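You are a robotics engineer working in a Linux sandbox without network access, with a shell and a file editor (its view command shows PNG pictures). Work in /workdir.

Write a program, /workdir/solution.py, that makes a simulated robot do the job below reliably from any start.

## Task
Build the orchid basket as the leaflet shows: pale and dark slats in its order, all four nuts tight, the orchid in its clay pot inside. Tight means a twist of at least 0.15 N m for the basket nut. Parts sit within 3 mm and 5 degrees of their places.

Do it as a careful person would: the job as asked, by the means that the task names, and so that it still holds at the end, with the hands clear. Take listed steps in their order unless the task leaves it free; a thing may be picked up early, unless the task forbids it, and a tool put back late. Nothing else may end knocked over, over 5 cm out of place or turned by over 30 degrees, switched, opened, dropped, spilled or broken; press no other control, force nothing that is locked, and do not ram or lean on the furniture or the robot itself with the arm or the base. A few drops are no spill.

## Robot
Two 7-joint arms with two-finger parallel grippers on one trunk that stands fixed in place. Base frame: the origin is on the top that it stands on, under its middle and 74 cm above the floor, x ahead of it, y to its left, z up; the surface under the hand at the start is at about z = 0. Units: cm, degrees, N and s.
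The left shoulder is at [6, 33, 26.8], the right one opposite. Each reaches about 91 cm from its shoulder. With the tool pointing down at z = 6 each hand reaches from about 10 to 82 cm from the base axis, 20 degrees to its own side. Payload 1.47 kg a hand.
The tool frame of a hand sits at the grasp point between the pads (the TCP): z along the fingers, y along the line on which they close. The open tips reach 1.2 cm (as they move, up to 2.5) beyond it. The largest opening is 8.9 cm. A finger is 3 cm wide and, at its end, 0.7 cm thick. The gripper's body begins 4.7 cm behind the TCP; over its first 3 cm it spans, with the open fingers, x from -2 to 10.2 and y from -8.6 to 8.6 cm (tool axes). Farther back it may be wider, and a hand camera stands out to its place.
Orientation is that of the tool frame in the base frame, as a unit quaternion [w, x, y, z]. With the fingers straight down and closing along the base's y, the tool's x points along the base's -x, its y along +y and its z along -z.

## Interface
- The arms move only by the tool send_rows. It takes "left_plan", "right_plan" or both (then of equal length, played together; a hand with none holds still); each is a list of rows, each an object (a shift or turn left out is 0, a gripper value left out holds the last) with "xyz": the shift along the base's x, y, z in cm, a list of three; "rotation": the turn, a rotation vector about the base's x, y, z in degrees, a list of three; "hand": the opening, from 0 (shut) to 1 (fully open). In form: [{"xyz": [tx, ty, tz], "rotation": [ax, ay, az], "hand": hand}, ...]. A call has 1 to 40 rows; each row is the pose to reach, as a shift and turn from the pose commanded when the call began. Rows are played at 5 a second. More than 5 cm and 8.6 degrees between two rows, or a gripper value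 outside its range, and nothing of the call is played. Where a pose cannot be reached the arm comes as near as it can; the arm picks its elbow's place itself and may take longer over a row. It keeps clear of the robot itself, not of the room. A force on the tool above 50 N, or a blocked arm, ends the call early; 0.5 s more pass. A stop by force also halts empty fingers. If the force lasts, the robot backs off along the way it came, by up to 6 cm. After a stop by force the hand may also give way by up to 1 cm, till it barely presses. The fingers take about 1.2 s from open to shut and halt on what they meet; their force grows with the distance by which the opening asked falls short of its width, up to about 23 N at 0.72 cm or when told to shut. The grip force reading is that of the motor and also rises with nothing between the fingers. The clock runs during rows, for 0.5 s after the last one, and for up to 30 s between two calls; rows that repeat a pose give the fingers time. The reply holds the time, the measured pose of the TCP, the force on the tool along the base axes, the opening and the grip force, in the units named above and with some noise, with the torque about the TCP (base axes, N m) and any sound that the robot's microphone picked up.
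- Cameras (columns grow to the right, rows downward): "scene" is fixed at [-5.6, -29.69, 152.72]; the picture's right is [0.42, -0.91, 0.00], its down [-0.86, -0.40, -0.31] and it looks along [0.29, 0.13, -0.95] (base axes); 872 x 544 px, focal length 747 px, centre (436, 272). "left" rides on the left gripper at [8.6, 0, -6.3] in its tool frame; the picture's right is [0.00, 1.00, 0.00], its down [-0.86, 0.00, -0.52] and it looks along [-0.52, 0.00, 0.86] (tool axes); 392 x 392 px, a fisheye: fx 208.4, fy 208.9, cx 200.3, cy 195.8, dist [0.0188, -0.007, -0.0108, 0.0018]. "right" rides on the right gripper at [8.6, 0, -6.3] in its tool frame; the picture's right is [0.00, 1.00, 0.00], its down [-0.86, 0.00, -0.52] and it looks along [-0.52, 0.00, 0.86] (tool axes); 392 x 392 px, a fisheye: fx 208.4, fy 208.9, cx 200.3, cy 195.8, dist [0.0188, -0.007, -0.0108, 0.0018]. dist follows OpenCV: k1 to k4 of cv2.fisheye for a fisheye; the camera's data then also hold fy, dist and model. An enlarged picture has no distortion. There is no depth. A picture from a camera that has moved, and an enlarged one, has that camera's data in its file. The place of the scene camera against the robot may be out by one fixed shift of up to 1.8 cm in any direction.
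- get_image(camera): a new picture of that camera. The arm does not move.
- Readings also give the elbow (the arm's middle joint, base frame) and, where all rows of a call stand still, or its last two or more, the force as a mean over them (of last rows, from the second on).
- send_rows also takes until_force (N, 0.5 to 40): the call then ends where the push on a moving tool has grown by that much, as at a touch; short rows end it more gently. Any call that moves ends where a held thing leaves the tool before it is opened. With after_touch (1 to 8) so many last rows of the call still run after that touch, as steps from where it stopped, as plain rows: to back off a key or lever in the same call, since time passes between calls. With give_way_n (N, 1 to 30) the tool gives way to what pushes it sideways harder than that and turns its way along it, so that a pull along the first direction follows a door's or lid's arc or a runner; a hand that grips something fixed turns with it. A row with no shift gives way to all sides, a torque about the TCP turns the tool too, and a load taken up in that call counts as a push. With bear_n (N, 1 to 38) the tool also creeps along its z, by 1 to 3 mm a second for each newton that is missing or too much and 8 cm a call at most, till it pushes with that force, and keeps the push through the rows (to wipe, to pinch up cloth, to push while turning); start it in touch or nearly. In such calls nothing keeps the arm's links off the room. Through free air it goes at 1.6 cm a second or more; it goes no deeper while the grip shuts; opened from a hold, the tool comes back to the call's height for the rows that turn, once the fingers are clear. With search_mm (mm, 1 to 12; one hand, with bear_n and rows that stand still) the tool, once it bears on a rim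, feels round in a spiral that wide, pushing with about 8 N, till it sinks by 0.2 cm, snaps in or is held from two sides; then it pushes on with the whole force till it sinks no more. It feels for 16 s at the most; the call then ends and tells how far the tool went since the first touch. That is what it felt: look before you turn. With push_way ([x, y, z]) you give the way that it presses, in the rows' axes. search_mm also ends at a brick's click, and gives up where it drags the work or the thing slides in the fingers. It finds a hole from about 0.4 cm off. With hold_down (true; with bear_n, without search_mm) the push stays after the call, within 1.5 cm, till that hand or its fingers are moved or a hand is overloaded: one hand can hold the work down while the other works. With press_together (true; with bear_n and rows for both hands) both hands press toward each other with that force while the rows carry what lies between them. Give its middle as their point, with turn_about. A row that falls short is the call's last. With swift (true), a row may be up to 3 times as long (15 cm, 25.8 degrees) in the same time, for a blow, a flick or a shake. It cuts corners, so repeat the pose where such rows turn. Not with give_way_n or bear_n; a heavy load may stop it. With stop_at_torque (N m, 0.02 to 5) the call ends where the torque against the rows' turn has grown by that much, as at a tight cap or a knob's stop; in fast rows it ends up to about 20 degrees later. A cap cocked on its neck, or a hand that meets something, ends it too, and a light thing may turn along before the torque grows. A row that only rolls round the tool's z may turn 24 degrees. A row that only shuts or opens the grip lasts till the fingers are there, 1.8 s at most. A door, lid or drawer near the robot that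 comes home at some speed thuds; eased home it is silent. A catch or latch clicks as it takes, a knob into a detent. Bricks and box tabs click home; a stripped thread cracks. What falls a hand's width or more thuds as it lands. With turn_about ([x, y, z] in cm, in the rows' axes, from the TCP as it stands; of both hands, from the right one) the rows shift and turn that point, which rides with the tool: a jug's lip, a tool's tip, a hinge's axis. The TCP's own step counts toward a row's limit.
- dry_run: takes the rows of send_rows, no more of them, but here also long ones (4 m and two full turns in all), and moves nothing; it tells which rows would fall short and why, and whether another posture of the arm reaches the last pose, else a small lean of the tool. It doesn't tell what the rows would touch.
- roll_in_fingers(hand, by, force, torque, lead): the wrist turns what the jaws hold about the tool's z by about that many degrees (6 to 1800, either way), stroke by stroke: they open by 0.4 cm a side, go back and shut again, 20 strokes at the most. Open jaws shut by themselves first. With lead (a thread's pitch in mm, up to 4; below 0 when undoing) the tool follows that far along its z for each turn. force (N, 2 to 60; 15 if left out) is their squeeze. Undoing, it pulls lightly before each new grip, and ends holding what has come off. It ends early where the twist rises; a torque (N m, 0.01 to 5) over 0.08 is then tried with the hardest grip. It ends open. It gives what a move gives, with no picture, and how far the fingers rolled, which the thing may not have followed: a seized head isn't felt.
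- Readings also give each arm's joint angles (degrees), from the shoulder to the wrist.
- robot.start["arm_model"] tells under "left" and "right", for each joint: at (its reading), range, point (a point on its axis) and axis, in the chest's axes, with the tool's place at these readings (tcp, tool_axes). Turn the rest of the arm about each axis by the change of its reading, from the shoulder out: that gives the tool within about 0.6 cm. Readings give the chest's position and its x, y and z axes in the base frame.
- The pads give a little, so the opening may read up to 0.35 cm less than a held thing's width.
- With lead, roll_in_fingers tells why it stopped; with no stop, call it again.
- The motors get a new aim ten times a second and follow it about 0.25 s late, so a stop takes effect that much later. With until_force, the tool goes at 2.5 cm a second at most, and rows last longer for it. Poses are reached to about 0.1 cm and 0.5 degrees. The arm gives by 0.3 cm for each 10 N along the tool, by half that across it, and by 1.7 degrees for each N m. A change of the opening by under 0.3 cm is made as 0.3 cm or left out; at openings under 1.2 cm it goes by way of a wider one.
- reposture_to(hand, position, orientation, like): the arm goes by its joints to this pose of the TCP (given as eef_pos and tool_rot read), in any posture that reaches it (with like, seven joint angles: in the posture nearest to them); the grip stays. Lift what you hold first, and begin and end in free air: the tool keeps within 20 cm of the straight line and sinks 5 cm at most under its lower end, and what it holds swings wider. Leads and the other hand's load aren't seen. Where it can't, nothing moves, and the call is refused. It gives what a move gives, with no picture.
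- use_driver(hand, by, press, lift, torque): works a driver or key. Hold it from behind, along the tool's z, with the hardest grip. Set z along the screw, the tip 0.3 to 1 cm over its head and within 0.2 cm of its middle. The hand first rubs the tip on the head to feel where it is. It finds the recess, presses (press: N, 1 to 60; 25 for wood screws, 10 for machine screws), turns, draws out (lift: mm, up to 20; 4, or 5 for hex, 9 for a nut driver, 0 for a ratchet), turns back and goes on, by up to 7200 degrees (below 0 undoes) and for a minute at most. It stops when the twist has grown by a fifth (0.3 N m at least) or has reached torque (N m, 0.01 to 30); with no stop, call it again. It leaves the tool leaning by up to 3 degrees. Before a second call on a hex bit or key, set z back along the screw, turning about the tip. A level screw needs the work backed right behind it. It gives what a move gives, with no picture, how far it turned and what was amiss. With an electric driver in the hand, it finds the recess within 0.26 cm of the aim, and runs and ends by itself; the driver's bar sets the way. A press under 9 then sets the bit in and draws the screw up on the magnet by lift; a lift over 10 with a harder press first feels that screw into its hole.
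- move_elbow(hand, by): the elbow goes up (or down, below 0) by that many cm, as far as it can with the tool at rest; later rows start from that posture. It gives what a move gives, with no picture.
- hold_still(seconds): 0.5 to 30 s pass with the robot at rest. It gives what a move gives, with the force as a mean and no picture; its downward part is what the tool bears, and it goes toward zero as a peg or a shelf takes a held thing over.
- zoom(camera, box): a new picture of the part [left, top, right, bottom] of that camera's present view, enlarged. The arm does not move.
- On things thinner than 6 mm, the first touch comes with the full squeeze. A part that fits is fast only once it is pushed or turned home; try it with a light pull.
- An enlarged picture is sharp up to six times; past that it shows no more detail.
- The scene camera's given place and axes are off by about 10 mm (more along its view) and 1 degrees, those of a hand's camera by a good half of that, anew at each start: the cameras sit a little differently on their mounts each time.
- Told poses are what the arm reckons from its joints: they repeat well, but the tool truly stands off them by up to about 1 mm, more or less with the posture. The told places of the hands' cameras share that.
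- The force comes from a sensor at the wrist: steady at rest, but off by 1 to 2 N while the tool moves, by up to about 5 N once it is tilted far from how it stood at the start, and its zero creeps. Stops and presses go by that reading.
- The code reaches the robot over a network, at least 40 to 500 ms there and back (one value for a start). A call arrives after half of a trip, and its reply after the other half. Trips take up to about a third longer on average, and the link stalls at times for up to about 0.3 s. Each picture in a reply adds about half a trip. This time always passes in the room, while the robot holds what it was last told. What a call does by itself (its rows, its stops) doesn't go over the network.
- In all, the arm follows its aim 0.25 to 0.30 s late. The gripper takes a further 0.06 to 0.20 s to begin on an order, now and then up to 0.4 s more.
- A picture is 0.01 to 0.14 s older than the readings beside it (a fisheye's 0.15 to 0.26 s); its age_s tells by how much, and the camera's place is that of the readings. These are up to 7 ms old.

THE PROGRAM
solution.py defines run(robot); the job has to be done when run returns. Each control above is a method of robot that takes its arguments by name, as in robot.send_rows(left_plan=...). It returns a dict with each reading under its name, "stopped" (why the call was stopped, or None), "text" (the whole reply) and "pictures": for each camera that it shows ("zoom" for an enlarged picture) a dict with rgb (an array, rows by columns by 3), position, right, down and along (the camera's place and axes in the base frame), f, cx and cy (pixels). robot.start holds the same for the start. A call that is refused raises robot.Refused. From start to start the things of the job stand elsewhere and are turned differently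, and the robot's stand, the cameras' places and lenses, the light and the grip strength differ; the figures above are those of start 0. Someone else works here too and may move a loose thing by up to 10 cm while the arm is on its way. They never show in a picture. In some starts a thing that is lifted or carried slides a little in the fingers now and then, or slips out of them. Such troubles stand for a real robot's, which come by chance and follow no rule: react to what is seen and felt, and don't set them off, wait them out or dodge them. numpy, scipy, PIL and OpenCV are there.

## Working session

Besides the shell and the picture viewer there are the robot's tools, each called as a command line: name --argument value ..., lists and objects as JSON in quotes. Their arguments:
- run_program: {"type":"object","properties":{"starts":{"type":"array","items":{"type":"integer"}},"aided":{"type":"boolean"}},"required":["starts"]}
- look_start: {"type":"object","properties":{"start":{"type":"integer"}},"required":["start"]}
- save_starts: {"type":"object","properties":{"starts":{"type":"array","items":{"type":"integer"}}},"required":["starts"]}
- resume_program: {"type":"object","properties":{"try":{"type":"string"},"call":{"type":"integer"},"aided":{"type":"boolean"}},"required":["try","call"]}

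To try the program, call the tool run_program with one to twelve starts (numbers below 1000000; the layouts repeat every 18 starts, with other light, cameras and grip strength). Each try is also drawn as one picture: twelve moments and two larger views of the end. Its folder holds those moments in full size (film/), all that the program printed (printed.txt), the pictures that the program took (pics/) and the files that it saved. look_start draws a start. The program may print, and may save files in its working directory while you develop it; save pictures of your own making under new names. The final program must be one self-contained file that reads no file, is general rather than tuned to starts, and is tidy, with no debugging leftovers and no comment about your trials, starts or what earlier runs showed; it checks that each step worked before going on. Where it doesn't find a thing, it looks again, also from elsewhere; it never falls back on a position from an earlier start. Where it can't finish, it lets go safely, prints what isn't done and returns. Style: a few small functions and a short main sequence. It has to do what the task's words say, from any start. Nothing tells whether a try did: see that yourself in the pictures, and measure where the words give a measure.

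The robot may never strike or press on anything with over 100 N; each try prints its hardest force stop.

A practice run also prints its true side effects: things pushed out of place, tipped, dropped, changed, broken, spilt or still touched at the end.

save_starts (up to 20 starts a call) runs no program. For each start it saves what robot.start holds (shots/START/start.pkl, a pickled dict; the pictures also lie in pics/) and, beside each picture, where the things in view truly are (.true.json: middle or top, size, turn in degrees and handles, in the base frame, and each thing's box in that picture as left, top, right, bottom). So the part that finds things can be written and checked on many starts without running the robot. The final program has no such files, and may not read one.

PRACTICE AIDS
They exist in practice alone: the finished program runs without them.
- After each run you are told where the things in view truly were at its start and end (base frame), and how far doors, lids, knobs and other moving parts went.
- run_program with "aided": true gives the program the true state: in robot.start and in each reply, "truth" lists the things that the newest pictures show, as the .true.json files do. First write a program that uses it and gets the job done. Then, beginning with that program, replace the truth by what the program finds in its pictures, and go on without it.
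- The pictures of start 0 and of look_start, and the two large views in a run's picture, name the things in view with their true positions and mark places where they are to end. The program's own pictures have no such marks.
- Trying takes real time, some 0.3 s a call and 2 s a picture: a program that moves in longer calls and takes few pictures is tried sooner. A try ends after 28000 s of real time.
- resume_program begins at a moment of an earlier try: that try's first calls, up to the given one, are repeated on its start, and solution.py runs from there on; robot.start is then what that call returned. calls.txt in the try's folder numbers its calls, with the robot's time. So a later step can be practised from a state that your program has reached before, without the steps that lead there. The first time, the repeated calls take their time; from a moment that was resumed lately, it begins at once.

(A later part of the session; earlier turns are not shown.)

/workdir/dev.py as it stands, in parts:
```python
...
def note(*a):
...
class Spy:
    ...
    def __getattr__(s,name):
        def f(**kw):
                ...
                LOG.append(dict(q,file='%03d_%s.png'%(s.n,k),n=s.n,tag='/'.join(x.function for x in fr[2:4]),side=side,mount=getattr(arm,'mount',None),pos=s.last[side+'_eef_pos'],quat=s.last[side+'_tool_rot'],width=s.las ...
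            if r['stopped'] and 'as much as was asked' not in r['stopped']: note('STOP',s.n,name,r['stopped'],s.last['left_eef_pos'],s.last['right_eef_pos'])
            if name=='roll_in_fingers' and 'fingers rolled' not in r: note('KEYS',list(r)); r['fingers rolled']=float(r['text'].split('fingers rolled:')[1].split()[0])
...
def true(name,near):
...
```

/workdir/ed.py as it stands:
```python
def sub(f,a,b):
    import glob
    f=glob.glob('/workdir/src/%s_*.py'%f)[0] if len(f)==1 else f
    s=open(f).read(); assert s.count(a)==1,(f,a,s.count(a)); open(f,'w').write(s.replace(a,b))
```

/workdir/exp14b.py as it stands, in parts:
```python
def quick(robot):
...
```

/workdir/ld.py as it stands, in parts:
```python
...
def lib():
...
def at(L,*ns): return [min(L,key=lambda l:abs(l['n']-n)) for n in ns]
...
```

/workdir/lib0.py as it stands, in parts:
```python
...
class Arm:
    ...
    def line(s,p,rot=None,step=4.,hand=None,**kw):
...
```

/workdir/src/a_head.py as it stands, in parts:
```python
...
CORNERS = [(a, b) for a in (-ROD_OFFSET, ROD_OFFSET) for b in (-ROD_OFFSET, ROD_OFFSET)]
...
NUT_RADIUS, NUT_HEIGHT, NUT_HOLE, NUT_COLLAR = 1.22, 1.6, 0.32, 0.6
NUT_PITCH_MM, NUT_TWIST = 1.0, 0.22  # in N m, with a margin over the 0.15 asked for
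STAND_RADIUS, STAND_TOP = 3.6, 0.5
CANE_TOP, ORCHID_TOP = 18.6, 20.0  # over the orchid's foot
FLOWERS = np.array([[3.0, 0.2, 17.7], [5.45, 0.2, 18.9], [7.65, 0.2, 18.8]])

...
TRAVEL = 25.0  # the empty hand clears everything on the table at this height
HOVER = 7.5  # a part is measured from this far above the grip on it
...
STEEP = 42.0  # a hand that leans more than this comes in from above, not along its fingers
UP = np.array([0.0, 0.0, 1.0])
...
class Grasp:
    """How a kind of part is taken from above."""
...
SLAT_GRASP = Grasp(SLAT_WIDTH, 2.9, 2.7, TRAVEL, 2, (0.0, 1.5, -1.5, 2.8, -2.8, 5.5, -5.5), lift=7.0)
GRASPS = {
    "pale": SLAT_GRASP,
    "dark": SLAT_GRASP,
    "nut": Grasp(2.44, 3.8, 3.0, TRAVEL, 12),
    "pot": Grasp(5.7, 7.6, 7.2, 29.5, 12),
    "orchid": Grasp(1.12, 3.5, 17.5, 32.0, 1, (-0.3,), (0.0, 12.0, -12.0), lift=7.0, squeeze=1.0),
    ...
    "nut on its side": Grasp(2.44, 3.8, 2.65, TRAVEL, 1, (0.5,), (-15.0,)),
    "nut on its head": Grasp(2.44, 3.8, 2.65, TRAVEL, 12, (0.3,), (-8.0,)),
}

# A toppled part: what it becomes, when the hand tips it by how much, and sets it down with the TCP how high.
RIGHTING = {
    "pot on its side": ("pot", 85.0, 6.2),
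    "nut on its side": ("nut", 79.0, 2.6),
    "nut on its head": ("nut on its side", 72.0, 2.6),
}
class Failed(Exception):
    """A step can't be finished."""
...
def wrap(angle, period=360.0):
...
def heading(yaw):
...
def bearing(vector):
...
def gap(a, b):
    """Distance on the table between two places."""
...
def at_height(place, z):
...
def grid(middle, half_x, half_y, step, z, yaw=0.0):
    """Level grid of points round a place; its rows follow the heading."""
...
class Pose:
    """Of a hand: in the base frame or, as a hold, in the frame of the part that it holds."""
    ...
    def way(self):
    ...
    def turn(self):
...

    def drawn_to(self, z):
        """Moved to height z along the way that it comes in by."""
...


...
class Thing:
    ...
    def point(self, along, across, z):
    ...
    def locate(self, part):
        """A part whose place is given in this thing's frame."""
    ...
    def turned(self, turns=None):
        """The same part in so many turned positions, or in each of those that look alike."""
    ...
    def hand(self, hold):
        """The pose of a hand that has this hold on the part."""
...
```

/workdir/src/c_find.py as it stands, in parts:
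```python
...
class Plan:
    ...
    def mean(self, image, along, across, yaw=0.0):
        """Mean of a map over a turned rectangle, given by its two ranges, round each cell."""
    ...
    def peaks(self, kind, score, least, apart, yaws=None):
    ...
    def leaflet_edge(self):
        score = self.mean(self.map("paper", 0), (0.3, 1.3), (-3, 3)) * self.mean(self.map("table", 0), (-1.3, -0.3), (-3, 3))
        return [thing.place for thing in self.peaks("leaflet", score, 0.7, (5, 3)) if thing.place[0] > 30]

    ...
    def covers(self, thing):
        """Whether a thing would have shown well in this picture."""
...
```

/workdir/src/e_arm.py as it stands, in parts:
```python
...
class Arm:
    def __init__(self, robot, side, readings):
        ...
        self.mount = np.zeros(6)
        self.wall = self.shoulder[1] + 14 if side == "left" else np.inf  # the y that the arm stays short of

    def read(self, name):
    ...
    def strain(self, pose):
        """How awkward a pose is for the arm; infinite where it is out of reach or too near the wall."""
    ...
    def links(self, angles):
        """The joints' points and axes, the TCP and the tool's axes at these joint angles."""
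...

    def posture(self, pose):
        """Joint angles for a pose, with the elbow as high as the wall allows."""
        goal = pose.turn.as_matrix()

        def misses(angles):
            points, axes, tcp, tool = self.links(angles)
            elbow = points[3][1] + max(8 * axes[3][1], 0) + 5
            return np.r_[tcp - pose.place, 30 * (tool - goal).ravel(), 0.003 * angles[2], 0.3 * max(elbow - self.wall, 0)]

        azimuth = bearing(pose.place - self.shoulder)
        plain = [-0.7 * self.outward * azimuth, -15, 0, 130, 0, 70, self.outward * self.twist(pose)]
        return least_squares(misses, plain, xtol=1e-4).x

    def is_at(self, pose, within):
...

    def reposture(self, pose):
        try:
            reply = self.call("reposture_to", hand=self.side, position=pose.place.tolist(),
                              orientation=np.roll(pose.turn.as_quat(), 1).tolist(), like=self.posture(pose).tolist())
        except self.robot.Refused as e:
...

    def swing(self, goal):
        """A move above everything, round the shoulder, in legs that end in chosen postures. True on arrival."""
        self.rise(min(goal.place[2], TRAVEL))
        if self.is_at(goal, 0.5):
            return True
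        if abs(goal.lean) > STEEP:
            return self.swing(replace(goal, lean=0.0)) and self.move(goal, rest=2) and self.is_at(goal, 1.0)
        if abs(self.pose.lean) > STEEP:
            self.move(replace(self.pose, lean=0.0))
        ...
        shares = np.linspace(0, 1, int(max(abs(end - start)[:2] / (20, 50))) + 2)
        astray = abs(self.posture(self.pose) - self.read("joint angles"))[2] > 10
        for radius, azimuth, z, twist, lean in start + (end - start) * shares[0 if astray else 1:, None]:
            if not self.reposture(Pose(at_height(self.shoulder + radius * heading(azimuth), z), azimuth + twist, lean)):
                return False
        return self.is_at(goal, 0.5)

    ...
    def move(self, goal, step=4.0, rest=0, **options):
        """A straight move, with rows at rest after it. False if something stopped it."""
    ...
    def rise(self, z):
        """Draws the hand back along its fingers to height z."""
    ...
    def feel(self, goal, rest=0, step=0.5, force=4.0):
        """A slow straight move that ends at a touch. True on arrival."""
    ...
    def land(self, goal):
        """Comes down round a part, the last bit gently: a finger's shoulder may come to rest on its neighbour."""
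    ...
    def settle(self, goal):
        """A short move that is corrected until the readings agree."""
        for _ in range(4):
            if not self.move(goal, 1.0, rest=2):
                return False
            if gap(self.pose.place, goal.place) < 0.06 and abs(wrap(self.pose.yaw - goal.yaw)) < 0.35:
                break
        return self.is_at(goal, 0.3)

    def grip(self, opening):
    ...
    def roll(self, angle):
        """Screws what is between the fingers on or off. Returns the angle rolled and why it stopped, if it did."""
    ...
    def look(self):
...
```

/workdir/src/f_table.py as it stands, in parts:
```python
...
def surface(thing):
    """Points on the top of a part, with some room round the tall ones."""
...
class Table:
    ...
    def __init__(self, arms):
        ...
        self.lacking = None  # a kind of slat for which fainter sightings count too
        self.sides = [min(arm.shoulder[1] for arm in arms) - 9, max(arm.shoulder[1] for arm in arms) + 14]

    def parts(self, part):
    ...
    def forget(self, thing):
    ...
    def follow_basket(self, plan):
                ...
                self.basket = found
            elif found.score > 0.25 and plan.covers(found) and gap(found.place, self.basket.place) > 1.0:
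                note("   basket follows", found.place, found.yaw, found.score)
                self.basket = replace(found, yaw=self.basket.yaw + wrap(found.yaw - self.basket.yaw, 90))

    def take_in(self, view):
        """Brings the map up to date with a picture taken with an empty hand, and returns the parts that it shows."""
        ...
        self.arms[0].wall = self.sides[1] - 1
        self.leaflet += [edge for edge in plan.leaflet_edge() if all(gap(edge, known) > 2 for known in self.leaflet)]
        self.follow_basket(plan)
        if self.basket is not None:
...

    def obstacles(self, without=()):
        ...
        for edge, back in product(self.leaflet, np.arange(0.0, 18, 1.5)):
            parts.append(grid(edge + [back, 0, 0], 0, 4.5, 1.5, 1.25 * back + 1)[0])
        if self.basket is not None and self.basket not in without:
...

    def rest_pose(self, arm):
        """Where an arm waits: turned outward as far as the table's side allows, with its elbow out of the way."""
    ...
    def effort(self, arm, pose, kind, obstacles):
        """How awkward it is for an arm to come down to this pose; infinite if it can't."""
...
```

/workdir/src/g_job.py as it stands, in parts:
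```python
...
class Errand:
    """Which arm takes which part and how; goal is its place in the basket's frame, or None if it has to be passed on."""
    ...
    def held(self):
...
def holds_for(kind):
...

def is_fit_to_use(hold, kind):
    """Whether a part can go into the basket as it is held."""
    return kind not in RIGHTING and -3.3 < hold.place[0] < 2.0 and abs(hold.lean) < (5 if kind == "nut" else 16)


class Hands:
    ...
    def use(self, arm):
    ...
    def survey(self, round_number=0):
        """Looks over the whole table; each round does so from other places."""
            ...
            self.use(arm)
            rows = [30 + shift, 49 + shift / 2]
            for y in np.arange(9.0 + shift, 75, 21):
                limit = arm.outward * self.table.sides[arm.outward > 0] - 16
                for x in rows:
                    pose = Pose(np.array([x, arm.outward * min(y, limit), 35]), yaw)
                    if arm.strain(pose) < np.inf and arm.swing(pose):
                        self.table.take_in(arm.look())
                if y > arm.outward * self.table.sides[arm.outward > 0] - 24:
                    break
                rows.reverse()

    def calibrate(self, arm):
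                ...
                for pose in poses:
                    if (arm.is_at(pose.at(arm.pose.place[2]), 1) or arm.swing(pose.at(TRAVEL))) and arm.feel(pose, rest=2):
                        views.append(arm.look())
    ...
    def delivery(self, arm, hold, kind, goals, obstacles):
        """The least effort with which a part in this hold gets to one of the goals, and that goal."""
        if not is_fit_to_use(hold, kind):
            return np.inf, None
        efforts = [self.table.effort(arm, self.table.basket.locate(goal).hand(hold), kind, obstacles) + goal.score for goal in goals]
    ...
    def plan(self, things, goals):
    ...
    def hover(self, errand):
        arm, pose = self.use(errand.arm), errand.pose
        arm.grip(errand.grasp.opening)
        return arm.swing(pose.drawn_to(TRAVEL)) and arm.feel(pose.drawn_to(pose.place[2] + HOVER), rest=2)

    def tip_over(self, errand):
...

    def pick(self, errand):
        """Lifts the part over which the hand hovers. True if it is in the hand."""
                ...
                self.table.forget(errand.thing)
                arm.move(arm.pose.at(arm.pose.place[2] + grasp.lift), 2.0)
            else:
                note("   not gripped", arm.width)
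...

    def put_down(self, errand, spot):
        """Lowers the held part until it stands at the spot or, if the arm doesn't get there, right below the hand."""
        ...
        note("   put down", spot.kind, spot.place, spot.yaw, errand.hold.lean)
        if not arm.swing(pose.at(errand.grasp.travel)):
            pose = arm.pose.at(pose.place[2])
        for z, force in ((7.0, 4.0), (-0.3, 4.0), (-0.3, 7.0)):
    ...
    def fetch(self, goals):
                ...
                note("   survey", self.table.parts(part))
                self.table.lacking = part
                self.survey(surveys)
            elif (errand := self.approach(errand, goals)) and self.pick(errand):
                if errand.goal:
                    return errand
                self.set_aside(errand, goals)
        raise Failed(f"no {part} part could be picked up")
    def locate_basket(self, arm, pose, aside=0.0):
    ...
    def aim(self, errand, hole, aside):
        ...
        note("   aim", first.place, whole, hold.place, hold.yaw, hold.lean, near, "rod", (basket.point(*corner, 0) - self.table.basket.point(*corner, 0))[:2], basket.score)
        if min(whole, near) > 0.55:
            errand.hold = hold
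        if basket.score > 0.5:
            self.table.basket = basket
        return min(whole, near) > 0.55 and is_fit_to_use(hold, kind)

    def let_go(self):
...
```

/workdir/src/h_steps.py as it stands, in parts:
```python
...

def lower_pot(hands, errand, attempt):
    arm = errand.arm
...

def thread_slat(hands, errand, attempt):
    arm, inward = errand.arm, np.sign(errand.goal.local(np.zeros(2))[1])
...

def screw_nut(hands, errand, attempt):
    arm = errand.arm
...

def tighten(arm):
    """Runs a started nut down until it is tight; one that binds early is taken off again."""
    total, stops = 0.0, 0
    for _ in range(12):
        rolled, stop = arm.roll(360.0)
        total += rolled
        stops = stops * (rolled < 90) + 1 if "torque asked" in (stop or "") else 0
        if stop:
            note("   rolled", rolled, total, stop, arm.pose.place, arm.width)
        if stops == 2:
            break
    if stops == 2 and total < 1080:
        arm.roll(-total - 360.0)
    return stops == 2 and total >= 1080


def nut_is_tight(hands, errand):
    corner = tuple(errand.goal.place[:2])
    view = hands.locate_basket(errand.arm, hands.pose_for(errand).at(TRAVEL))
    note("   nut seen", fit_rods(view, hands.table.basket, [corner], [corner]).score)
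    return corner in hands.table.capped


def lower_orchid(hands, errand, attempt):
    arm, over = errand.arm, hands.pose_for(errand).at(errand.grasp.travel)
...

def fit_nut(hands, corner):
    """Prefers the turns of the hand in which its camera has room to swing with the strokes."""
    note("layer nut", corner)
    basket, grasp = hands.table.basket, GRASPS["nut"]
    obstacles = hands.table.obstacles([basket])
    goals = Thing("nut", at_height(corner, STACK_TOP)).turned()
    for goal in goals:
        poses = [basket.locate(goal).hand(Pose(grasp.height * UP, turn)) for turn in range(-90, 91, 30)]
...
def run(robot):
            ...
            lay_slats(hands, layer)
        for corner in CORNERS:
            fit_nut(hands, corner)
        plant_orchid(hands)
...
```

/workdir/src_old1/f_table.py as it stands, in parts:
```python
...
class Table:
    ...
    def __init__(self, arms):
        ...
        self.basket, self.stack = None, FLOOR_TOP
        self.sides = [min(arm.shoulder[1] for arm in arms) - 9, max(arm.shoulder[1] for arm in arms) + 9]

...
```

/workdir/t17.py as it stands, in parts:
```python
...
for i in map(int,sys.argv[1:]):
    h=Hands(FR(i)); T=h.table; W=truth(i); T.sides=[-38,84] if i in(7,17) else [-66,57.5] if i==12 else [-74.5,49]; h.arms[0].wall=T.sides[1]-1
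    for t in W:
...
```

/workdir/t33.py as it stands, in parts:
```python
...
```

View /workdir/v.png

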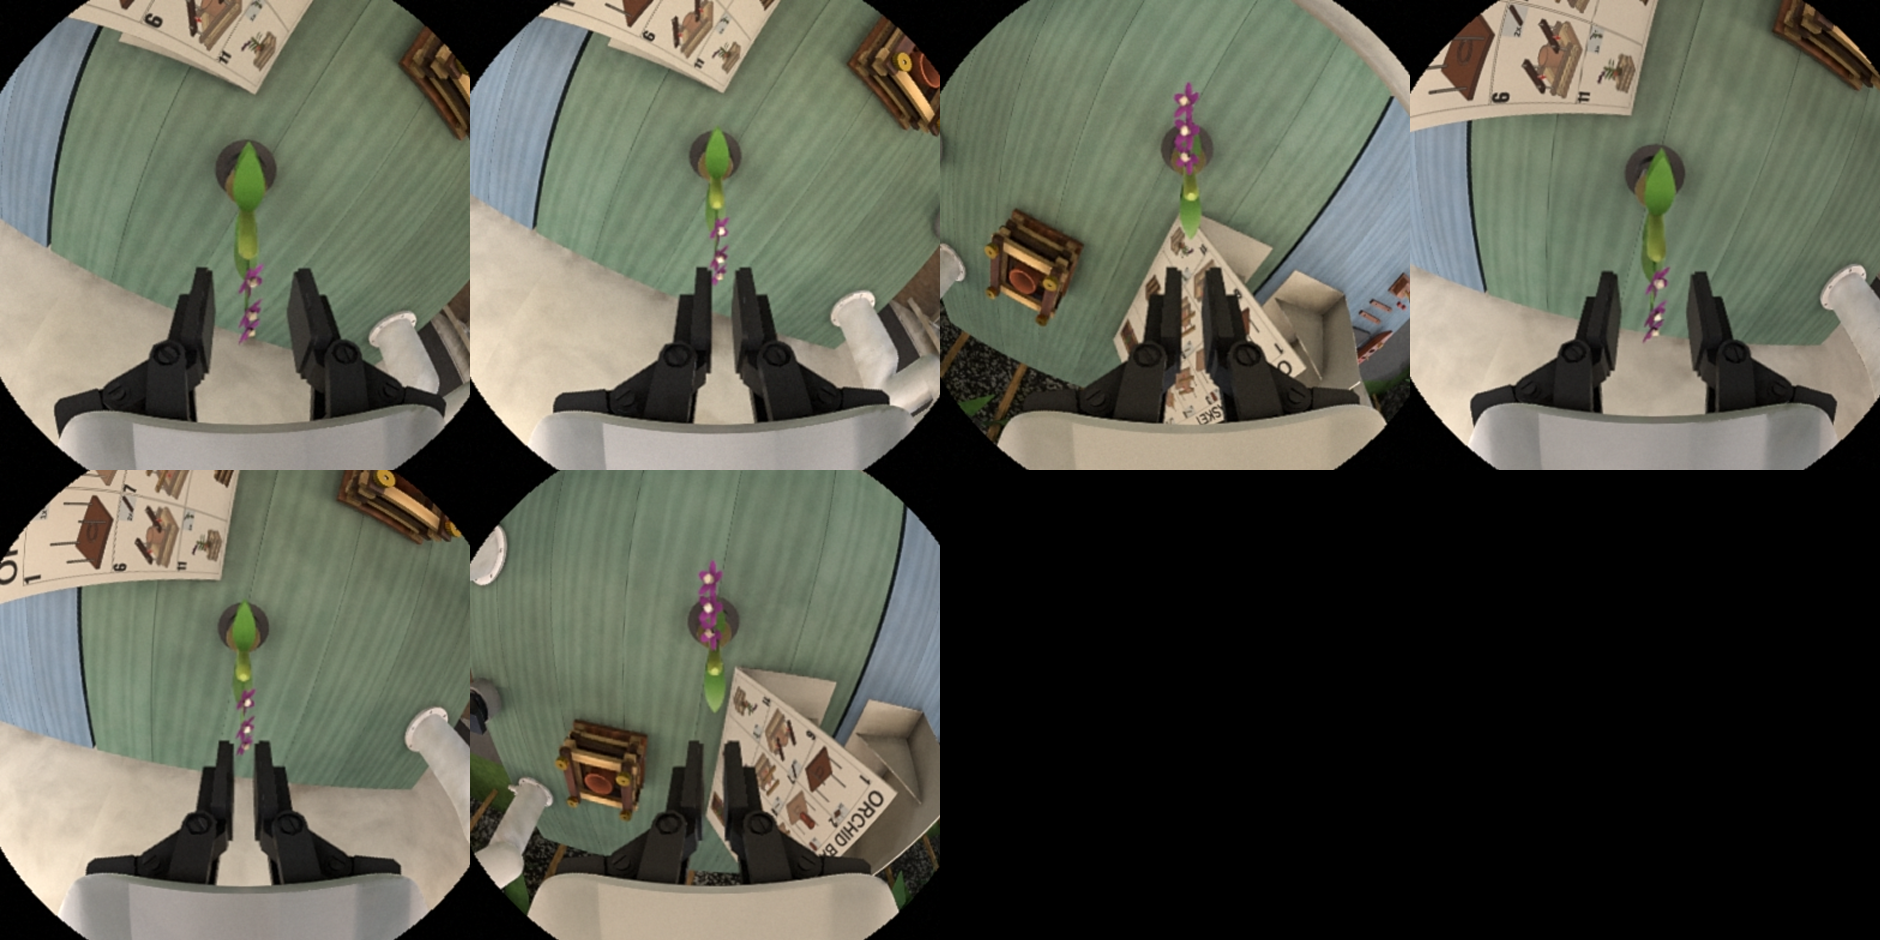

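```bash
cd /workdir && cat > e2.py <<'EOF'
from ed import sub
# ---- wall
sub('e','''self.shoulder[1] + 14 if side == "left"''','''self.shoulder[1] + 8 if side == "left"''')
sub('f','''max(arm.shoulder[1] for arm in arms) + 14]''','''max(arm.shoulder[1] for arm in arms) + 9]''')
sub('e','''    def posture(self, pose):
        """Joint angles for a pose, with the elbow as high as the wall allows."""
        goal = pose.turn.as_matrix()

        def misses(angles):
            points, axes, tcp, tool = self.links(angles)
            elbow = points[3][1] + max(8 * axes[3][1], 0) + 5
            return np.r_[tcp - pose.place, 30 * (tool - goal).ravel(), 0.003 * angles[2], 0.3 * max(elbow - self.wall, 0)]

        azimuth = bearing(pose.place - self.shoulder)
        plain = [-0.7 * self.outward * azimuth, -15, 0, 130, 0, 70, self.outward * self.twist(pose)]
        return least_squares(misses, plain, xtol=1e-4).x
''','''    def overhang(self, angles, then=()):
        """How far the elbow stands out past the wall's limit, here or on straight moves on to these poses."""
        points, axes, tcp, tool = self.links(angles)
        elbows = [points[3][1] + max(8 * axes[3][1], 0)]
        for pose, steps_left in product(then, range(8, 0, -1)):
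            miss = np.r_[pose.place - tcp, (pose.turn * Rotation.from_matrix(tool).inv()).as_rotvec()]
            jacobian = np.c_[np.cross(axes, tcp - points), axes].T
            angles = angles + np.degrees(np.linalg.pinv(jacobian) @ miss) / steps_left
            points, axes, tcp, tool = self.links(angles)
            elbows.append(points[3][1] + max(8 * axes[3][1], 0))
        return max(elbows) + 5 - self.wall

    def posture(self, pose, then=()):
        """Joint angles for a pose, with the elbow as high as the wall allows there and on the moves that follow."""
        goal, azimuth = pose.turn.as_matrix(), bearing(pose.place - self.shoulder)
        plain = [-0.7 * self.outward * azimuth, -15, 0, 130, 0, 70, self.outward * self.twist(pose)]

        def misses(angles, margin):
            _, _, tcp, tool = self.links(angles)
            return np.r_[tcp - pose.place, 30 * (tool - goal).ravel(), 0.003 * angles[2], 0.3 * max(self.overhang(angles) + margin, 0)]

        trials = []
        for margin in range(0, 12, 2):
            angles = least_squares(misses, plain, xtol=1e-4, args=(margin,)).x
            trials.append((self.overhang(angles, then) + 0.2 * margin, angles))
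            if self.overhang(angles, then) < 1:
                return angles
        return min(trials, key=lambda trial: trial[0])[1]
''')
sub('e','''    def reposture(self, pose):''','''    def reposture(self, pose, then):''')
sub('e','''like=self.posture(pose).tolist())''','''like=self.posture(pose, then).tolist())''')
sub('e','''    def swing(self, goal):
        """A move above everything, round the shoulder, in legs that end in chosen postures. True on arrival."""
        self.rise(min(goal.place[2], TRAVEL))
        if self.is_at(goal, 0.5):
            return True
        if abs(goal.lean) > STEEP:
            return self.swing(replace(goal, lean=0.0)) and self.move(goal, rest=2) and self.is_at(goal, 1.0)
''','''    def swing(self, goal, *then):
        """A move above everything, round the shoulder, into a posture that suits the straight moves to come. True on arrival."""
        self.rise(min(goal.place[2], TRAVEL))
        if self.is_at(goal, 0.5) and self.overhang(self.read("joint angles"), then) < 1.5:
            return True
        if abs(goal.lean) > STEEP:
            return self.swing(replace(goal, lean=0.0), goal, *then) and self.move(goal, rest=2) and self.is_at(goal, 1.0)
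''')
sub('e','''        astray = abs(self.posture(self.pose) - self.read("joint angles"))[2] > 10
        for radius, azimuth, z, twist, lean in start + (end - start) * shares[0 if astray else 1:, None]:
            if not self.reposture(Pose(at_height(self.shoulder + radius * heading(azimuth), z), azimuth + twist, lean)):
                return False
''','''        astray = abs(self.posture(self.pose) - self.read("joint angles"))[2] > 10 and not self.is_at(goal, 0.5)
        for share in shares[0 if astray else 1:]:
            radius, azimuth, z, twist, lean = start + (end - start) * share
            leg = Pose(at_height(self.shoulder + radius * heading(azimuth), z), azimuth + twist, lean)
            if not self.reposture(leg, then if share == 1 else ()):
                return False
''')
sub('g','''            rows = [30 + shift, 49 + shift / 2]
            for y in np.arange(9.0 + shift, 75, 21):
                limit = arm.outward * self.table.sides[arm.outward > 0] - 16
                for x in rows:
                    pose = Pose(np.array([x, arm.outward * min(y, limit), 35]), yaw)
                    if arm.strain(pose) < np.inf and arm.swing(pose):
                        self.table.take_in(arm.look())
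                if y > arm.outward * self.table.sides[arm.outward > 0] - 24:
                    break
                rows.reverse()
''','''            rows, y = [30 + shift, 49 + shift / 2], shift - 12.0
            while y + 8 < (limit := arm.outward * self.table.sides[arm.outward > 0] - 16):
                y = min(y + 21, limit)
                for x in rows:
                    pose = Pose(np.array([x, arm.outward * y, 35]), yaw)
                    if arm.strain(pose) < np.inf and arm.swing(pose):
                        self.table.take_in(arm.look())
                rows.reverse()
''')
sub('g','''(arm.is_at(pose.at(arm.pose.place[2]), 1) or arm.swing(pose.at(TRAVEL))) and''','''(arm.is_at(pose.at(arm.pose.place[2]), 1) or arm.swing(pose.at(TRAVEL), pose.at(9))) and''')
# ---- lifts clear of the posts
sub('f','''    def rest_pose(self, arm):''','''    def lifted(self, thing, pose):
        """The poses by which a hand takes a part up; it stays clear of the arms' posts, which widen over their feet."""
        grasp, points = GRASPS[thing.kind], surface(thing)
        for arm in self.arms:
            nearest = points[gap(points, arm.shoulder).argmin()]
            away = max(9 - gap(nearest, arm.shoulder), 0) * heading(bearing(nearest - arm.shoulder))
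            pose = replace(pose, place=pose.place + away)
        return [pose.at(pose.place[2] + rise) for rise in (min(grasp.lift, 2.0), grasp.lift)]

    def rest_pose(self, arm):''')
sub('g','''        arm.grip(errand.grasp.opening)
        return arm.swing(pose.drawn_to(TRAVEL)) and arm.feel(pose.drawn_to(pose.place[2] + HOVER), rest=2)
''','''        lifted = self.table.lifted(errand.thing, pose)[-1]
        arm.grip(errand.grasp.opening)
        arrived = arm.swing(pose.drawn_to(TRAVEL), pose, lifted, lifted.drawn_to(errand.grasp.travel))
        return arrived and arm.feel(pose.drawn_to(pose.place[2] + HOVER), rest=2)
''')
sub('g','''                arm.move(arm.pose.at(arm.pose.place[2] + grasp.lift), 2.0)
''','''                for lifted in self.table.lifted(errand.thing, arm.pose):
                    arm.move(lifted, 2.0)
''')
sub('g','''        if not arm.swing(pose.at(errand.grasp.travel)):
            pose =''','''        if not arm.swing(pose.at(errand.grasp.travel), pose, pose.drawn_to(errand.grasp.travel)):
            pose =''')
# ---- leaflet
sub('c','''self.peaks("leaflet", score, 0.7, (5, 3))''','''self.peaks("leaflet", score, 0.7, (5, 1))''')
sub('f','''        self.leaflet += [edge for edge in plan.leaflet_edge() if all(gap(edge, known) > 2 for known in self.leaflet)]
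''','''        self.leaflet += [edge for edge in plan.leaflet_edge() if all(gap(edge, known) > 0.9 for known in self.leaflet)]
''')
sub('f','''grid(edge + [back, 0, 0], 0, 4.5, 1.5, 1.25 * back + 1)''','''grid(edge + [back, 0, 0], 0, 1.5, 1.5, 1.25 * back + 1)''')
# ---- basket follow
sub('f','''            elif found.score > 0.25 and plan.covers(found) and gap(found.place, self.basket.place) > 1.0:
''','''            elif found.score > (0.25 if self.laid else min(self.basket.score, 0.75)) and plan.covers(found) and gap(found.place, self.basket.place) > 1.0:
''')
# ---- holds
sub('g','''def is_fit_to_use(hold, kind):
    """Whether a part can go into the basket as it is held."""
    return kind not in RIGHTING and -3.3 < hold.place[0] < 2.0 and abs(hold.lean) < (5 if kind == "nut" else 16)
''','''def is_fit_to_use(hold, kind):
    """Whether a part can go into the basket as it is held."""
    return kind not in RIGHTING and -4.0 < hold.place[0] < 2.7 and abs(hold.lean) < (5 if kind == "nut" else 19)
''')
sub('g','''        if min(whole, near) > 0.55:
            errand.hold = hold
        if basket.score > 0.5:
            self.table.basket = basket
        return min(whole, near) > 0.55 and is_fit_to_use(hold, kind)
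''','''        seen = min(whole, near) > 0.6
        if seen:
            errand.hold = hold
        if basket.score > 0.5:
            self.table.basket = basket
        return seen and is_fit_to_use(hold, kind)
''')
sub('h','''    for _ in range(4):
        errand = hands.fetch(goals)
        for attempt in range(4):
            if errand.held and is_fit_to_use(errand.hold, errand.thing.kind):
                insert(hands, errand, attempt)
''','''    for _ in range(6):
        errand = hands.fetch(goals)
        for _ in range(2):
            if errand.held and is_fit_to_use(errand.hold, errand.thing.kind):
                insert(hands, errand)
''')
for f in ('lower_pot','thread_slat','screw_nut','lower_orchid'): sub('h','def %s(hands, errand, attempt):'%f,'def %s(hands, errand):'%f)
EOF
python3 e2.py; python3 - <<'EOF'
from ld import *
g=lib(); globals().update(g)
print(sorted({(round(float(h.place[0]),2),h.lean) for h in holds_for('pale') if is_fit_to_use(h,'pale')}))
print(sorted({(round(float(h.place[0]),2),h.lean) for h in holds_for('pale') if not is_fit_to_use(h,'pale')}))
EOF
cat exp14b.py | head -40; head -c 400 mounts.py
```

```text
[(-3.22, 12.0), (-2.8, 0.0), (-2.38, -12.0), (-1.92, 12.0), (-1.5, 0.0), (-1.08, -12.0), (-0.42, 12.0), (0.0, 0.0), (0.42, -12.0), (1.08, 12.0), (1.5, 0.0), (1.92, -12.0), (2.38, 12.0)]
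[(-6.65, 35.0), (-6.25, 22.0), (-5.92, 12.0), (-5.5, 0.0), (-5.08, -12.0), (-4.75, -22.0), (-4.35, -35.0), (-3.95, 35.0), (-3.55, 22.0), (-2.65, 35.0), (-2.25, 22.0), (-2.05, -22.0), (-1.65, -35.0), (-1.15, 35.0), (-0.75, -22.0), (-0.75, 22.0), (-0.35, -35.0), (0.35, 35.0), (0.75, -22.0), (0.75, 22.0), (1.15, -35.0), (1.65, 35.0), (2.05, 22.0), (2.25, -22.0), (2.65, -35.0), (2.8, 0.0), (3.22, -12.0), (3.55, -22.0), (3.95, -35.0), (4.35, 35.0), (4.75, 22.0), (5.08, 12.0), (5.5, 0.0), (5.92, -12.0), (6.25, -22.0), (6.65, -35.0)]
def quick(robot):
    h=Hands(robot); DEV['hands']=h; f=np.array(robot.start['pictures']['scene']['position'])
    k=min(MOUNTS,key=lambda k:abs(k-f).max()); assert abs(k-f).max()<.02; DEV['start']=MOUNTS[k][0]
    for a,m in zip(h.arms,MOUNTS[k][1]): a.mount=np.array(m)
    h.survey(); report(h); study_floor(h); return h
def topple(h,e,tw,z,lean=72.):
    T=h.table; a=e.arm; ob=T.obstacles(); K=cKDTree(ob[:,:2]); best=None
    for P in grid((42,np.mean(T.sides)),12,44,2,0).reshape(-1,3):
        p=Pose(at_height(P,z),bearing(P-a.shoulder)+tw,lean); room=min(K.query(P[:2])[0],11)
        if room>5:
            c=T.effort(a,p,e.thing.part,ob)*2-room
            if c<np.inf and(best is None or c<best[0]): best=(c,p)
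    if best is None: note('no topple spot',tw); return topple(h,e,tw*.5,z,lean) if abs(tw)>5 else None
    p=best[1]; ok=a.swing(p.at(e.grasp.travel)); show(a,'topple'); 
    if ok: ok=a.feel(p,step=1)
    show(a,'low %s'%ok); a.grip(e.grasp.opening); a.rise(25); a.swing(Pose(at_height(p.place,25),p.yaw-tw)); f=T.take_in(a.look())
    note('toppled',[t for t in f if t.part==e.thing.part and gap(t.place,p.place)<10]); return p
def main(robot):
    h=quick(robot); T=h.table; s=DEV['start']; tw=(90,120,-120,80,-80)[s%5]; old=T.parts
    ng=Thing('nut',at_height(CORNERS[0],STACK_TOP),0,0.).turned()+Thing('nut',at_height(CORNERS[3],STACK_TOP),0,0.).turned()
    def only(kind):
        others=list(old(kind)); T.parts=lambda k:[t for t in old(k) if k!=kind or not any(o.is_same(t) for o in others)]
    def pot():
        e=h.fetch(Thing("pot", FLOOR_TOP * UP, 0.0, 0.0).turned())
        if topple(h,e,tw*.6,4.5) is None: raise Failed('no spot')
        seat_pot(h); print('pot ok',DEV['t'])
    def nut():
        e=h.fetch(ng); only('nut')
        if topple(h,e,-tw,2.8) is None: raise Failed('no spot')
        if s%2==0:
            t=h.look_over(h.plan(T.parts('nut'),ng))[0]; note('first',t); e2=h.plan([replace(t,yaw=t.yaw+180)],ng)
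            if e2 and t.kind!='nut' and h.hover(e2) and h.pick(e2): topple(h,e2,tw,2.8,62.)
        e=h.fetch(ng); print('nut ok',DEV['t']); h.put_down(e,e.thing)
    def slats():
        kind=('pale','dark')[s%2]; goals=slat_places(0 if kind=='pale' else 2)[0].turned()
        for k in range(6):
            e=h.fetch(goals); a=e.arm; P=e.thing.place
            if k==0: only(kind)
            a.move(a.pose.at(14),3.0); a.play([{'hand':2.3/8.9}]); a.call('hold_still',seconds=.5); a.grip(3.3); a.rise(25); T.take_in(a.look())
            t=true(kind,P); note('dropped',t.place-P)
MOUNTS={(-5.64, -2.82, 112.46): (26, [[-0.087, -0.258, 0.026, -0.539, 0.112, 0.209], [0.04, 0.293, 0.228, 0.375, -0.206, -0.117]]), (12.01, -86.28, 90.39): (36, [[-0.143, -0.196, -0.485, -0.512, -0.074, -0.036], [0.612, -0.653, -0.503, 0.298, 0.325, 0.176]]), (-7.73, -96.77, 74.93): (37, [[-0.349, -0.507, 0.741, -0.054, 0.199, 0.18], [-0.285, 0.36, 0.189, -0.498, -0.485, -0.123]]), (1.4, -106.38, 
```

```bash
cd /workdir && cat > e3.py <<'EOF'
from ed import sub
sub('g','''def is_fit_to_use(hold, kind):
    """Whether a part can go into the basket as it is held."""
    return kind not in RIGHTING and -4.0 < hold.place[0] < 2.7 and abs''','''def is_fit_to_use(hold, kind, margin=0.0):
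    """Whether a part can go into the basket as it is held."""
    return kind not in RIGHTING and margin - 4.0 < hold.place[0] < 2.7 - margin and abs''')
sub('g','''        if not is_fit_to_use(hold, kind):
            return np.inf, None''','''        if not is_fit_to_use(hold, kind, 0.6):
            return np.inf, None''')
sub('f','''    def lifted(self, thing, pose):
        """The poses by which a hand takes a part up; it stays clear of the arms' posts, which widen over their feet."""
        grasp, points = GRASPS[thing.kind], surface(thing)
        for arm in self.arms:
            nearest = points[gap(points, arm.shoulder).argmin()]
            away = max(9 - gap(nearest, arm.shoulder), 0) * heading(bearing(nearest - arm.shoulder))
            pose = replace(pose, place=pose.place + away)
        return [pose.at(pose.place[2] + rise) for rise in (min(grasp.lift, 2.0), grasp.lift)]
''','''    def off_posts(self, thing):
        """A part, moved as far from the arms' posts as it has to be to rise past them."""
        for arm in self.arms:
            nearest = min(surface(thing), key=lambda point: gap(point, arm.shoulder))
            away = max(9 - gap(nearest, arm.shoulder), 0) * heading(bearing(nearest - arm.shoulder))
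            thing = replace(thing, place=thing.place + away)
        return thing
''')
sub('g','''        lifted = self.table.lifted(errand.thing, pose)[-1]
''','''        lifted = pose.at(pose.place[2] + errand.grasp.lift)
''')
sub('g','''                for lifted in self.table.lifted(errand.thing, arm.pose):
                    arm.move(lifted, 2.0)
''','''                errand.thing = self.table.off_posts(errand.thing)
                for rise in {2.0} if gap(errand.pose.place, pose.place) > 0 else ():
                    arm.move(errand.pose.at(pose.place[2] + rise), 1.0)
                arm.move(errand.pose.at(pose.place[2] + grasp.lift), 2.0)
''')
EOF
python3 e3.py; python3 - <<'EOF'
import re
s=open('/workdir/src/g_job.py').read()
a=s.index('    def pick(self, errand):'); b=s.index('    def put_down(self')
s=s[:a]+'''    def drag_clear(self, thing):
        """Slides a slat or a nut that no hand gets round to where there is more room, with the shut fingers on its top."""
        obstacles = self.table.obstacles([thing])
        nearest = cKDTree(obstacles[:, :2])
        shift = max(3.5 * heading(np.arange(0.0, 360, 30)), key=lambda shift: np.sqrt(nearest.query((surface(thing) + shift)[:, :2])[0]).mean())
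        ways = [(arm, turned.hand(hold)) for arm, turned, hold in product(self.arms, thing.turned(12), holds_for("drag"))]
        efforts = [sum(self.table.effort(arm, pose.moved(by), "drag", obstacles) for by in (0, shift)) + 0.15 * abs(pose.lean) for arm, pose in ways]
        arm, pose = ways[np.argmin(efforts)]
        note("   drag", thing, shift, arm.side, pose, min(efforts))
        if min(efforts) < np.inf:
            self.use(arm).grip(0.0)
            if arm.swing(pose.drawn_to(TRAVEL), pose) and arm.feel(pose) and not arm.feel(pose.moved(-1.2 * UP), step=0.2):
                arm.move(arm.pose.moved(shift), 0.3, bear_n=5)
            arm.rise(TRAVEL)
            self.table.take_in(arm.look())

    def lift(self, errand):
        arm, start = errand.arm, errand.pose
        self.errand = errand
        self.table.forget(errand.thing)
        errand.thing = self.table.off_posts(errand.thing)
        if gap(errand.pose.place, start.place) > 0.1:
            arm.move(errand.pose.moved(2 * UP), 1.0)
        arm.move(errand.pose.moved(errand.grasp.lift * UP), 2.0)

    def pick(self, errand):
        """Lifts the part over which the hand hovers. True if it is in the hand."""
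        arm, pose, grasp = errand.arm, errand.pose, errand.grasp
        landed = arm.settle(pose.drawn_to(pose.place[2] + HOVER - 1)) and arm.land(pose)
        if landed:
            arm.grip(grasp.squeeze)
            if errand.held:
                self.lift(errand)
            else:
                note("   not gripped", arm.width)
                arm.grip(grasp.opening)
        arm.rise(grasp.travel)
        note("   pick", errand.thing.kind, arm.side, pose.place, "yaw", wrap(pose.yaw), "tw", arm.twist(pose), "hold", errand.hold.place[0], errand.hold.lean, "cost", errand.cost, "w", arm.width, errand.goal is not None, "" if errand.held else "LOST")
        if not errand.held:
            self.table.missed.append((arm, pose))
            unmoved = any(gap(thing.place, errand.thing.place) < 1.0 for thing in self.table.take_in(arm.look()))
            if unmoved and not landed and errand.thing.part in FLAT:
                self.drag_clear(errand.thing)
        return errand.held

'''+s[b:]
open('/workdir/src/g_job.py','w').write(s)
from ed import sub
sub('a','''    def drawn_to(self, z):''','''    def moved(self, shift):
        return replace(self, place=self.place + shift)

    def drawn_to(self, z):''')
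sub('a','''    "nut on its head": Grasp(2.44, 3.8, 2.65, TRAVEL, 12, (0.3,), (-8.0,)),
}
''','''    "nut on its head": Grasp(2.44, 3.8, 2.65, TRAVEL, 12, (0.3,), (-8.0,)),
    "drag": Grasp(0.0, 0.0, 4.4, TRAVEL, 12, leans=(0.0, 22.0, -22.0)),
}
FLAT = ("pale", "dark", "nut")  # parts that can be dragged by their tops
''')
sub('a','''NUT_PITCH_MM, NUT_TWIST = 1.0, 0.22  # in N m, with a margin over the 0.15 asked for
''','''NUT_PITCH_MM, NUT_TWIST = 1.0, 0.22  # in N m, with a margin over the 0.15 asked for
NUT_RUN = 1800.0  # a nut that binds before it has turned this far is not down on the slats
NUT_ROOM = 18.5  # the wrist can turn a nut only this far from its shoulder
''')
sub('g','''        lifted = pose.at(pose.place[2] + errand.grasp.lift)
''','''        lifted = pose.moved(errand.grasp.lift * UP)
''')
sub('g','''                self.table.lacking = part
                self.survey(surveys)
''','''                self.table.lacking = part
                self.survey(surveys)
                stuck = self.table.parts(part)
                if stuck and part in FLAT and self.plan(stuck, goals) is None:
                    self.drag_clear(stuck[surveys % len(stuck)])
''')
s=open('/workdir/src/h_steps.py').read()
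a=s.index('def tighten(arm):'); b=s.index('def nut_is_tight(')
s=s[:a]+'''def tighten(arm):
    """Runs a started nut down until it is tight, and lets go of it; one that binds early is taken off again."""
    total, stops = 0.0, []
    while len(stops) < 3 and total < 2 * NUT_RUN and not (stops and total > NUT_RUN):
        rolled, stop = arm.roll(360.0)
        total += rolled
        stops += [stop] if stop else []
        if stop:
            note("   rolled", rolled, total, stop, arm.pose.place, arm.width)
    binds = bool(stops) and "torque asked" in stops[-1]
    if binds and total < NUT_RUN:
        arm.roll(-total - 360.0)
        return False
    if binds:
        note("   again", *arm.roll(90.0))
    arm.grip(GRASPS["nut"].opening)
    if not binds:
        raise Failed("a nut could not be turned tight")
    return True


'''+s[b:]
a=s.index('def fit_nut(')
s=s[:a]+'''def nearest_shoulder(hands, corner):
    place = hands.table.basket.point(*corner, 0)
    return min(((gap(place, arm.shoulder), arm.shoulder) for arm in hands.arms), key=lambda pair: pair[0])


def make_room(hands, corner):
    """Slides the basket, by a top slat, away from a shoulder that leaves no room to turn the nut on this corner."""
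    table = hands.table
    room, shoulder = nearest_shoulder(hands, corner)
    away = bearing(table.basket.place - shoulder)
    shift = min(NUT_ROOM + 1.5 - room, 4.5) * heading(away)
    turn = np.clip(wrap(away - table.basket.yaw, 90), -15, 15)

    def slid():
        return replace(table.basket, place=table.basket.place + shift, yaw=table.basket.yaw + turn)

    obstacles = table.obstacles([table.basket])
    ways = [Errand(sum(table.effort(arm, basket.locate(slat).hand(hold), slat.kind, obstacles) for basket in (table.basket, slid())),
                   arm, slat, hold, slat)
            for arm in hands.arms for top in table.laid[-2:] for slat in top.turned() for hold in [Pose(SLAT_GRASP.height * UP, 0.0)]]
    errand = min(ways, key=lambda way: way.cost)
    note("   make room", room, shift, turn, errand.arm.side, errand.cost)
    if errand.cost == np.inf:
        raise Failed("the basket stands too near a shoulder")
    arm = hands.use(errand.arm)
    hands.locate_basket(arm, hands.pose_for(errand).at(TRAVEL))
    pose = hands.pose_for(errand)
    arm.grip(SLAT_GRASP.opening)
    if arm.swing(pose.at(TRAVEL)) and arm.feel(pose.moved(3 * UP)) and arm.settle(pose.moved(3 * UP)) and arm.land(pose):
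        arm.grip(0.0)
        if errand.held and arm.feel(slid().locate(errand.goal).hand(errand.hold), rest=2, step=0.25, force=15.0):
            table.basket = slid()
        arm.grip(SLAT_GRASP.opening)
    arm.rise(TRAVEL)
    hands.locate_basket(arm, hands.pose_for(errand).at(TRAVEL))


'''+s[a:]
s=s.replace('''    note("layer nut", corner)
''','''    note("layer nut", corner)
    for _ in range(3):
        if nearest_shoulder(hands, corner)[0] < NUT_ROOM:
            make_room(hands, corner)
''').replace('''        for corner in CORNERS:
            fit_nut(hands, corner)''','''        for corner in sorted(CORNERS, key=lambda corner: nearest_shoulder(hands, corner)[0]):
            fit_nut(hands, corner)''')
open('/workdir/src/h_steps.py','w').write(s)
sub('dev.py',"""            if r['stopped'] and""","""            for line in r['text'].split('\\n'):
                if any(w in line for w in ('thud','crack','click','sound','heard','microph')): note('SOUND',line[:150])
            if r['stopped'] and""")
EOF
cat > exp15.py <<'EOF'
def main(robot):
    h=quick(robot); T=h.table
    for kind in ('pale','dark','nut'):
        t=min(T.parts(kind),key=lambda t:abs(gap(t.place,(6,-33))-38)); n=DEV['spy'].n
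        if kind!='nut': b=true(kind,t.place)
        h.drag_clear(t)
        for c in CALLS[n:]:
            r=c['r']
            if c['name']=='send_rows': side=[k for k in c['kw'] if k.endswith('_plan')][0][:-5]; note('     ',c['n'],r[side+'_eef_pos'],r[side+'_force'],r['stopped'])
        new=min(T.parts(kind),key=lambda u:gap(u.place,t.place)); print(kind,'map',new.place-t.place,wrap(new.yaw-t.yaw,180))
        if kind!='nut': a=true(kind,new.place); print('  true',a.place-b.place,wrap(a.yaw-b.yaw,180))
EOF
sed -n '1,5p' exp14b.py > quick.py; cat mounts.py quick.py exp15.py > x.py; ./mk.sh x.py; sed -i 's/T.sides=\[-38,84\] if i in(7,17) else \[-66,57.5\] if i==12 else \[-74.5,49\]/T.sides=SIDES(i)/' t17.py t19.py; sed -i '/^class FR:/i SIDES=lambda i:[-38,85] if i in(7,17) else [-66,59] if i==12 else [-70,54] if i in(13,15) else [-80,44] if i in(1,3) else [-74.5,49]' t17.py; python3 t33.py 2>&1 | tail -20
```

```text
54 [-75.3  49. ] 41.0 41.6 (y9) 41.0 41.6 (y9) 48.0 48.8 (y30) 48.0 48.8 (y30) 30.3 29.6 (y12) 43.5 44.1 (y12) 33.3 34.2 (y12) 22.4 23.2 (y12)
55 [-80.  47.] 41.0 40.6 (y9) 41.0 40.6 (y9) 44.4 44.0 (y30) 44.2 44.1 (y30) 31.1 31.6 (y15) 44.1 43.8 (y15)
56 [-74.9  49.4] 41.0 40.9 (y9) 41.0 40.9 (y9) 49.4 48.8 (y30) 49.3 48.9 (y30) 27.1 26.9 (y12) 43.5 43.7 (y12) 34.5 33.9 (y12) 21.8 21.0 (y12)
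57 [-80.9  47. ] 41.1 41.0 (y9) 41.0 41.0 (y9) 43.9 43.8 (y30) 43.9 43.8 (y30) 29.3 29.9 (y9) 40.6 40.5 (y9)
58 [-75.4  49.2] 41.0 41.3 (y9) 41.0 41.3 (y9) 49.2 49.0 (y30) 49.0 48.9 (y30) 28.4 28.0 (y9) 40.5 40.6 (y9)
60 [-75.  49.] 41.0 41.2 (y9) 41.1 41.2 (y9) 48.7 48.9 (y30) 48.4 48.9 (y30) 30.0 30.5 (y15) 46.6 46.8 (y15) 39.9 40.8 (y15) 24.1 24.5 (y15)
61 [-42.  85.] 41.0 40.3 (y9) 41.0 40.3 (y9) 61.9 61.2 (y30) 61.9 61.3 (y30) 83.0 82.4 (y51) 83.0 82.3 (y51) 84.9 83.7 (y67) 85.0 83.9 (y67) 25.3 26.1 (y0) 19.0 18.6 (y-0)
62 [-74.9  49. ] 41.0 41.1 (y9) 41.0 41.1 (y9) 49.0 48.7 (y30) 48.9 48.8 (y30) 29.1 29.0 (y15) 46.6 46.6 (y15) 40.4 40.1 (y15) 16.7 16.7 (y15)
66 [-65.   59.1] 41.0 40.6 (y9) 41.0 40.5 (y9) 59.1 58.7 (y30) 59.0 58.5 (y30) 59.1 58.9 (y43) 59.1 58.9 (y43) 54.2 53.9 (y39) 58.9 58.7 (y39)
67 [-70.1  54.3] 41.0 40.7 (y9) 41.1 40.8 (y9) 53.9 53.9 (y30) 54.0 53.7 (y30) 54.3 54.0 (y38) 54.1 53.8 (y38) 27.2 28.0 (y18) 49.7 49.3 (y18)
69 [-69.9  53.8] 41.0 41.2 (y9) 40.9 41.1 (y9) 53.3 54.0 (y30) 53.3 53.7 (y30) 32.7 32.6 (y21) 52.7 52.7 (y21) 43.6 44.4 (y21) 32.2 32.7 (y21)
71 [-42.   84.5] 40.9 40.1 (y9) 40.9 40.1 (y9) 61.8 61.1 (y30) 61.8 61.0 (y30) 83.0 82.2 (y51) 82.8 82.0 (y51) 84.4 83.6 (y67) 84.5 83.7 (y67) 24.8 27.5 (y-0) 17.4 18.4 (y-0)
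```

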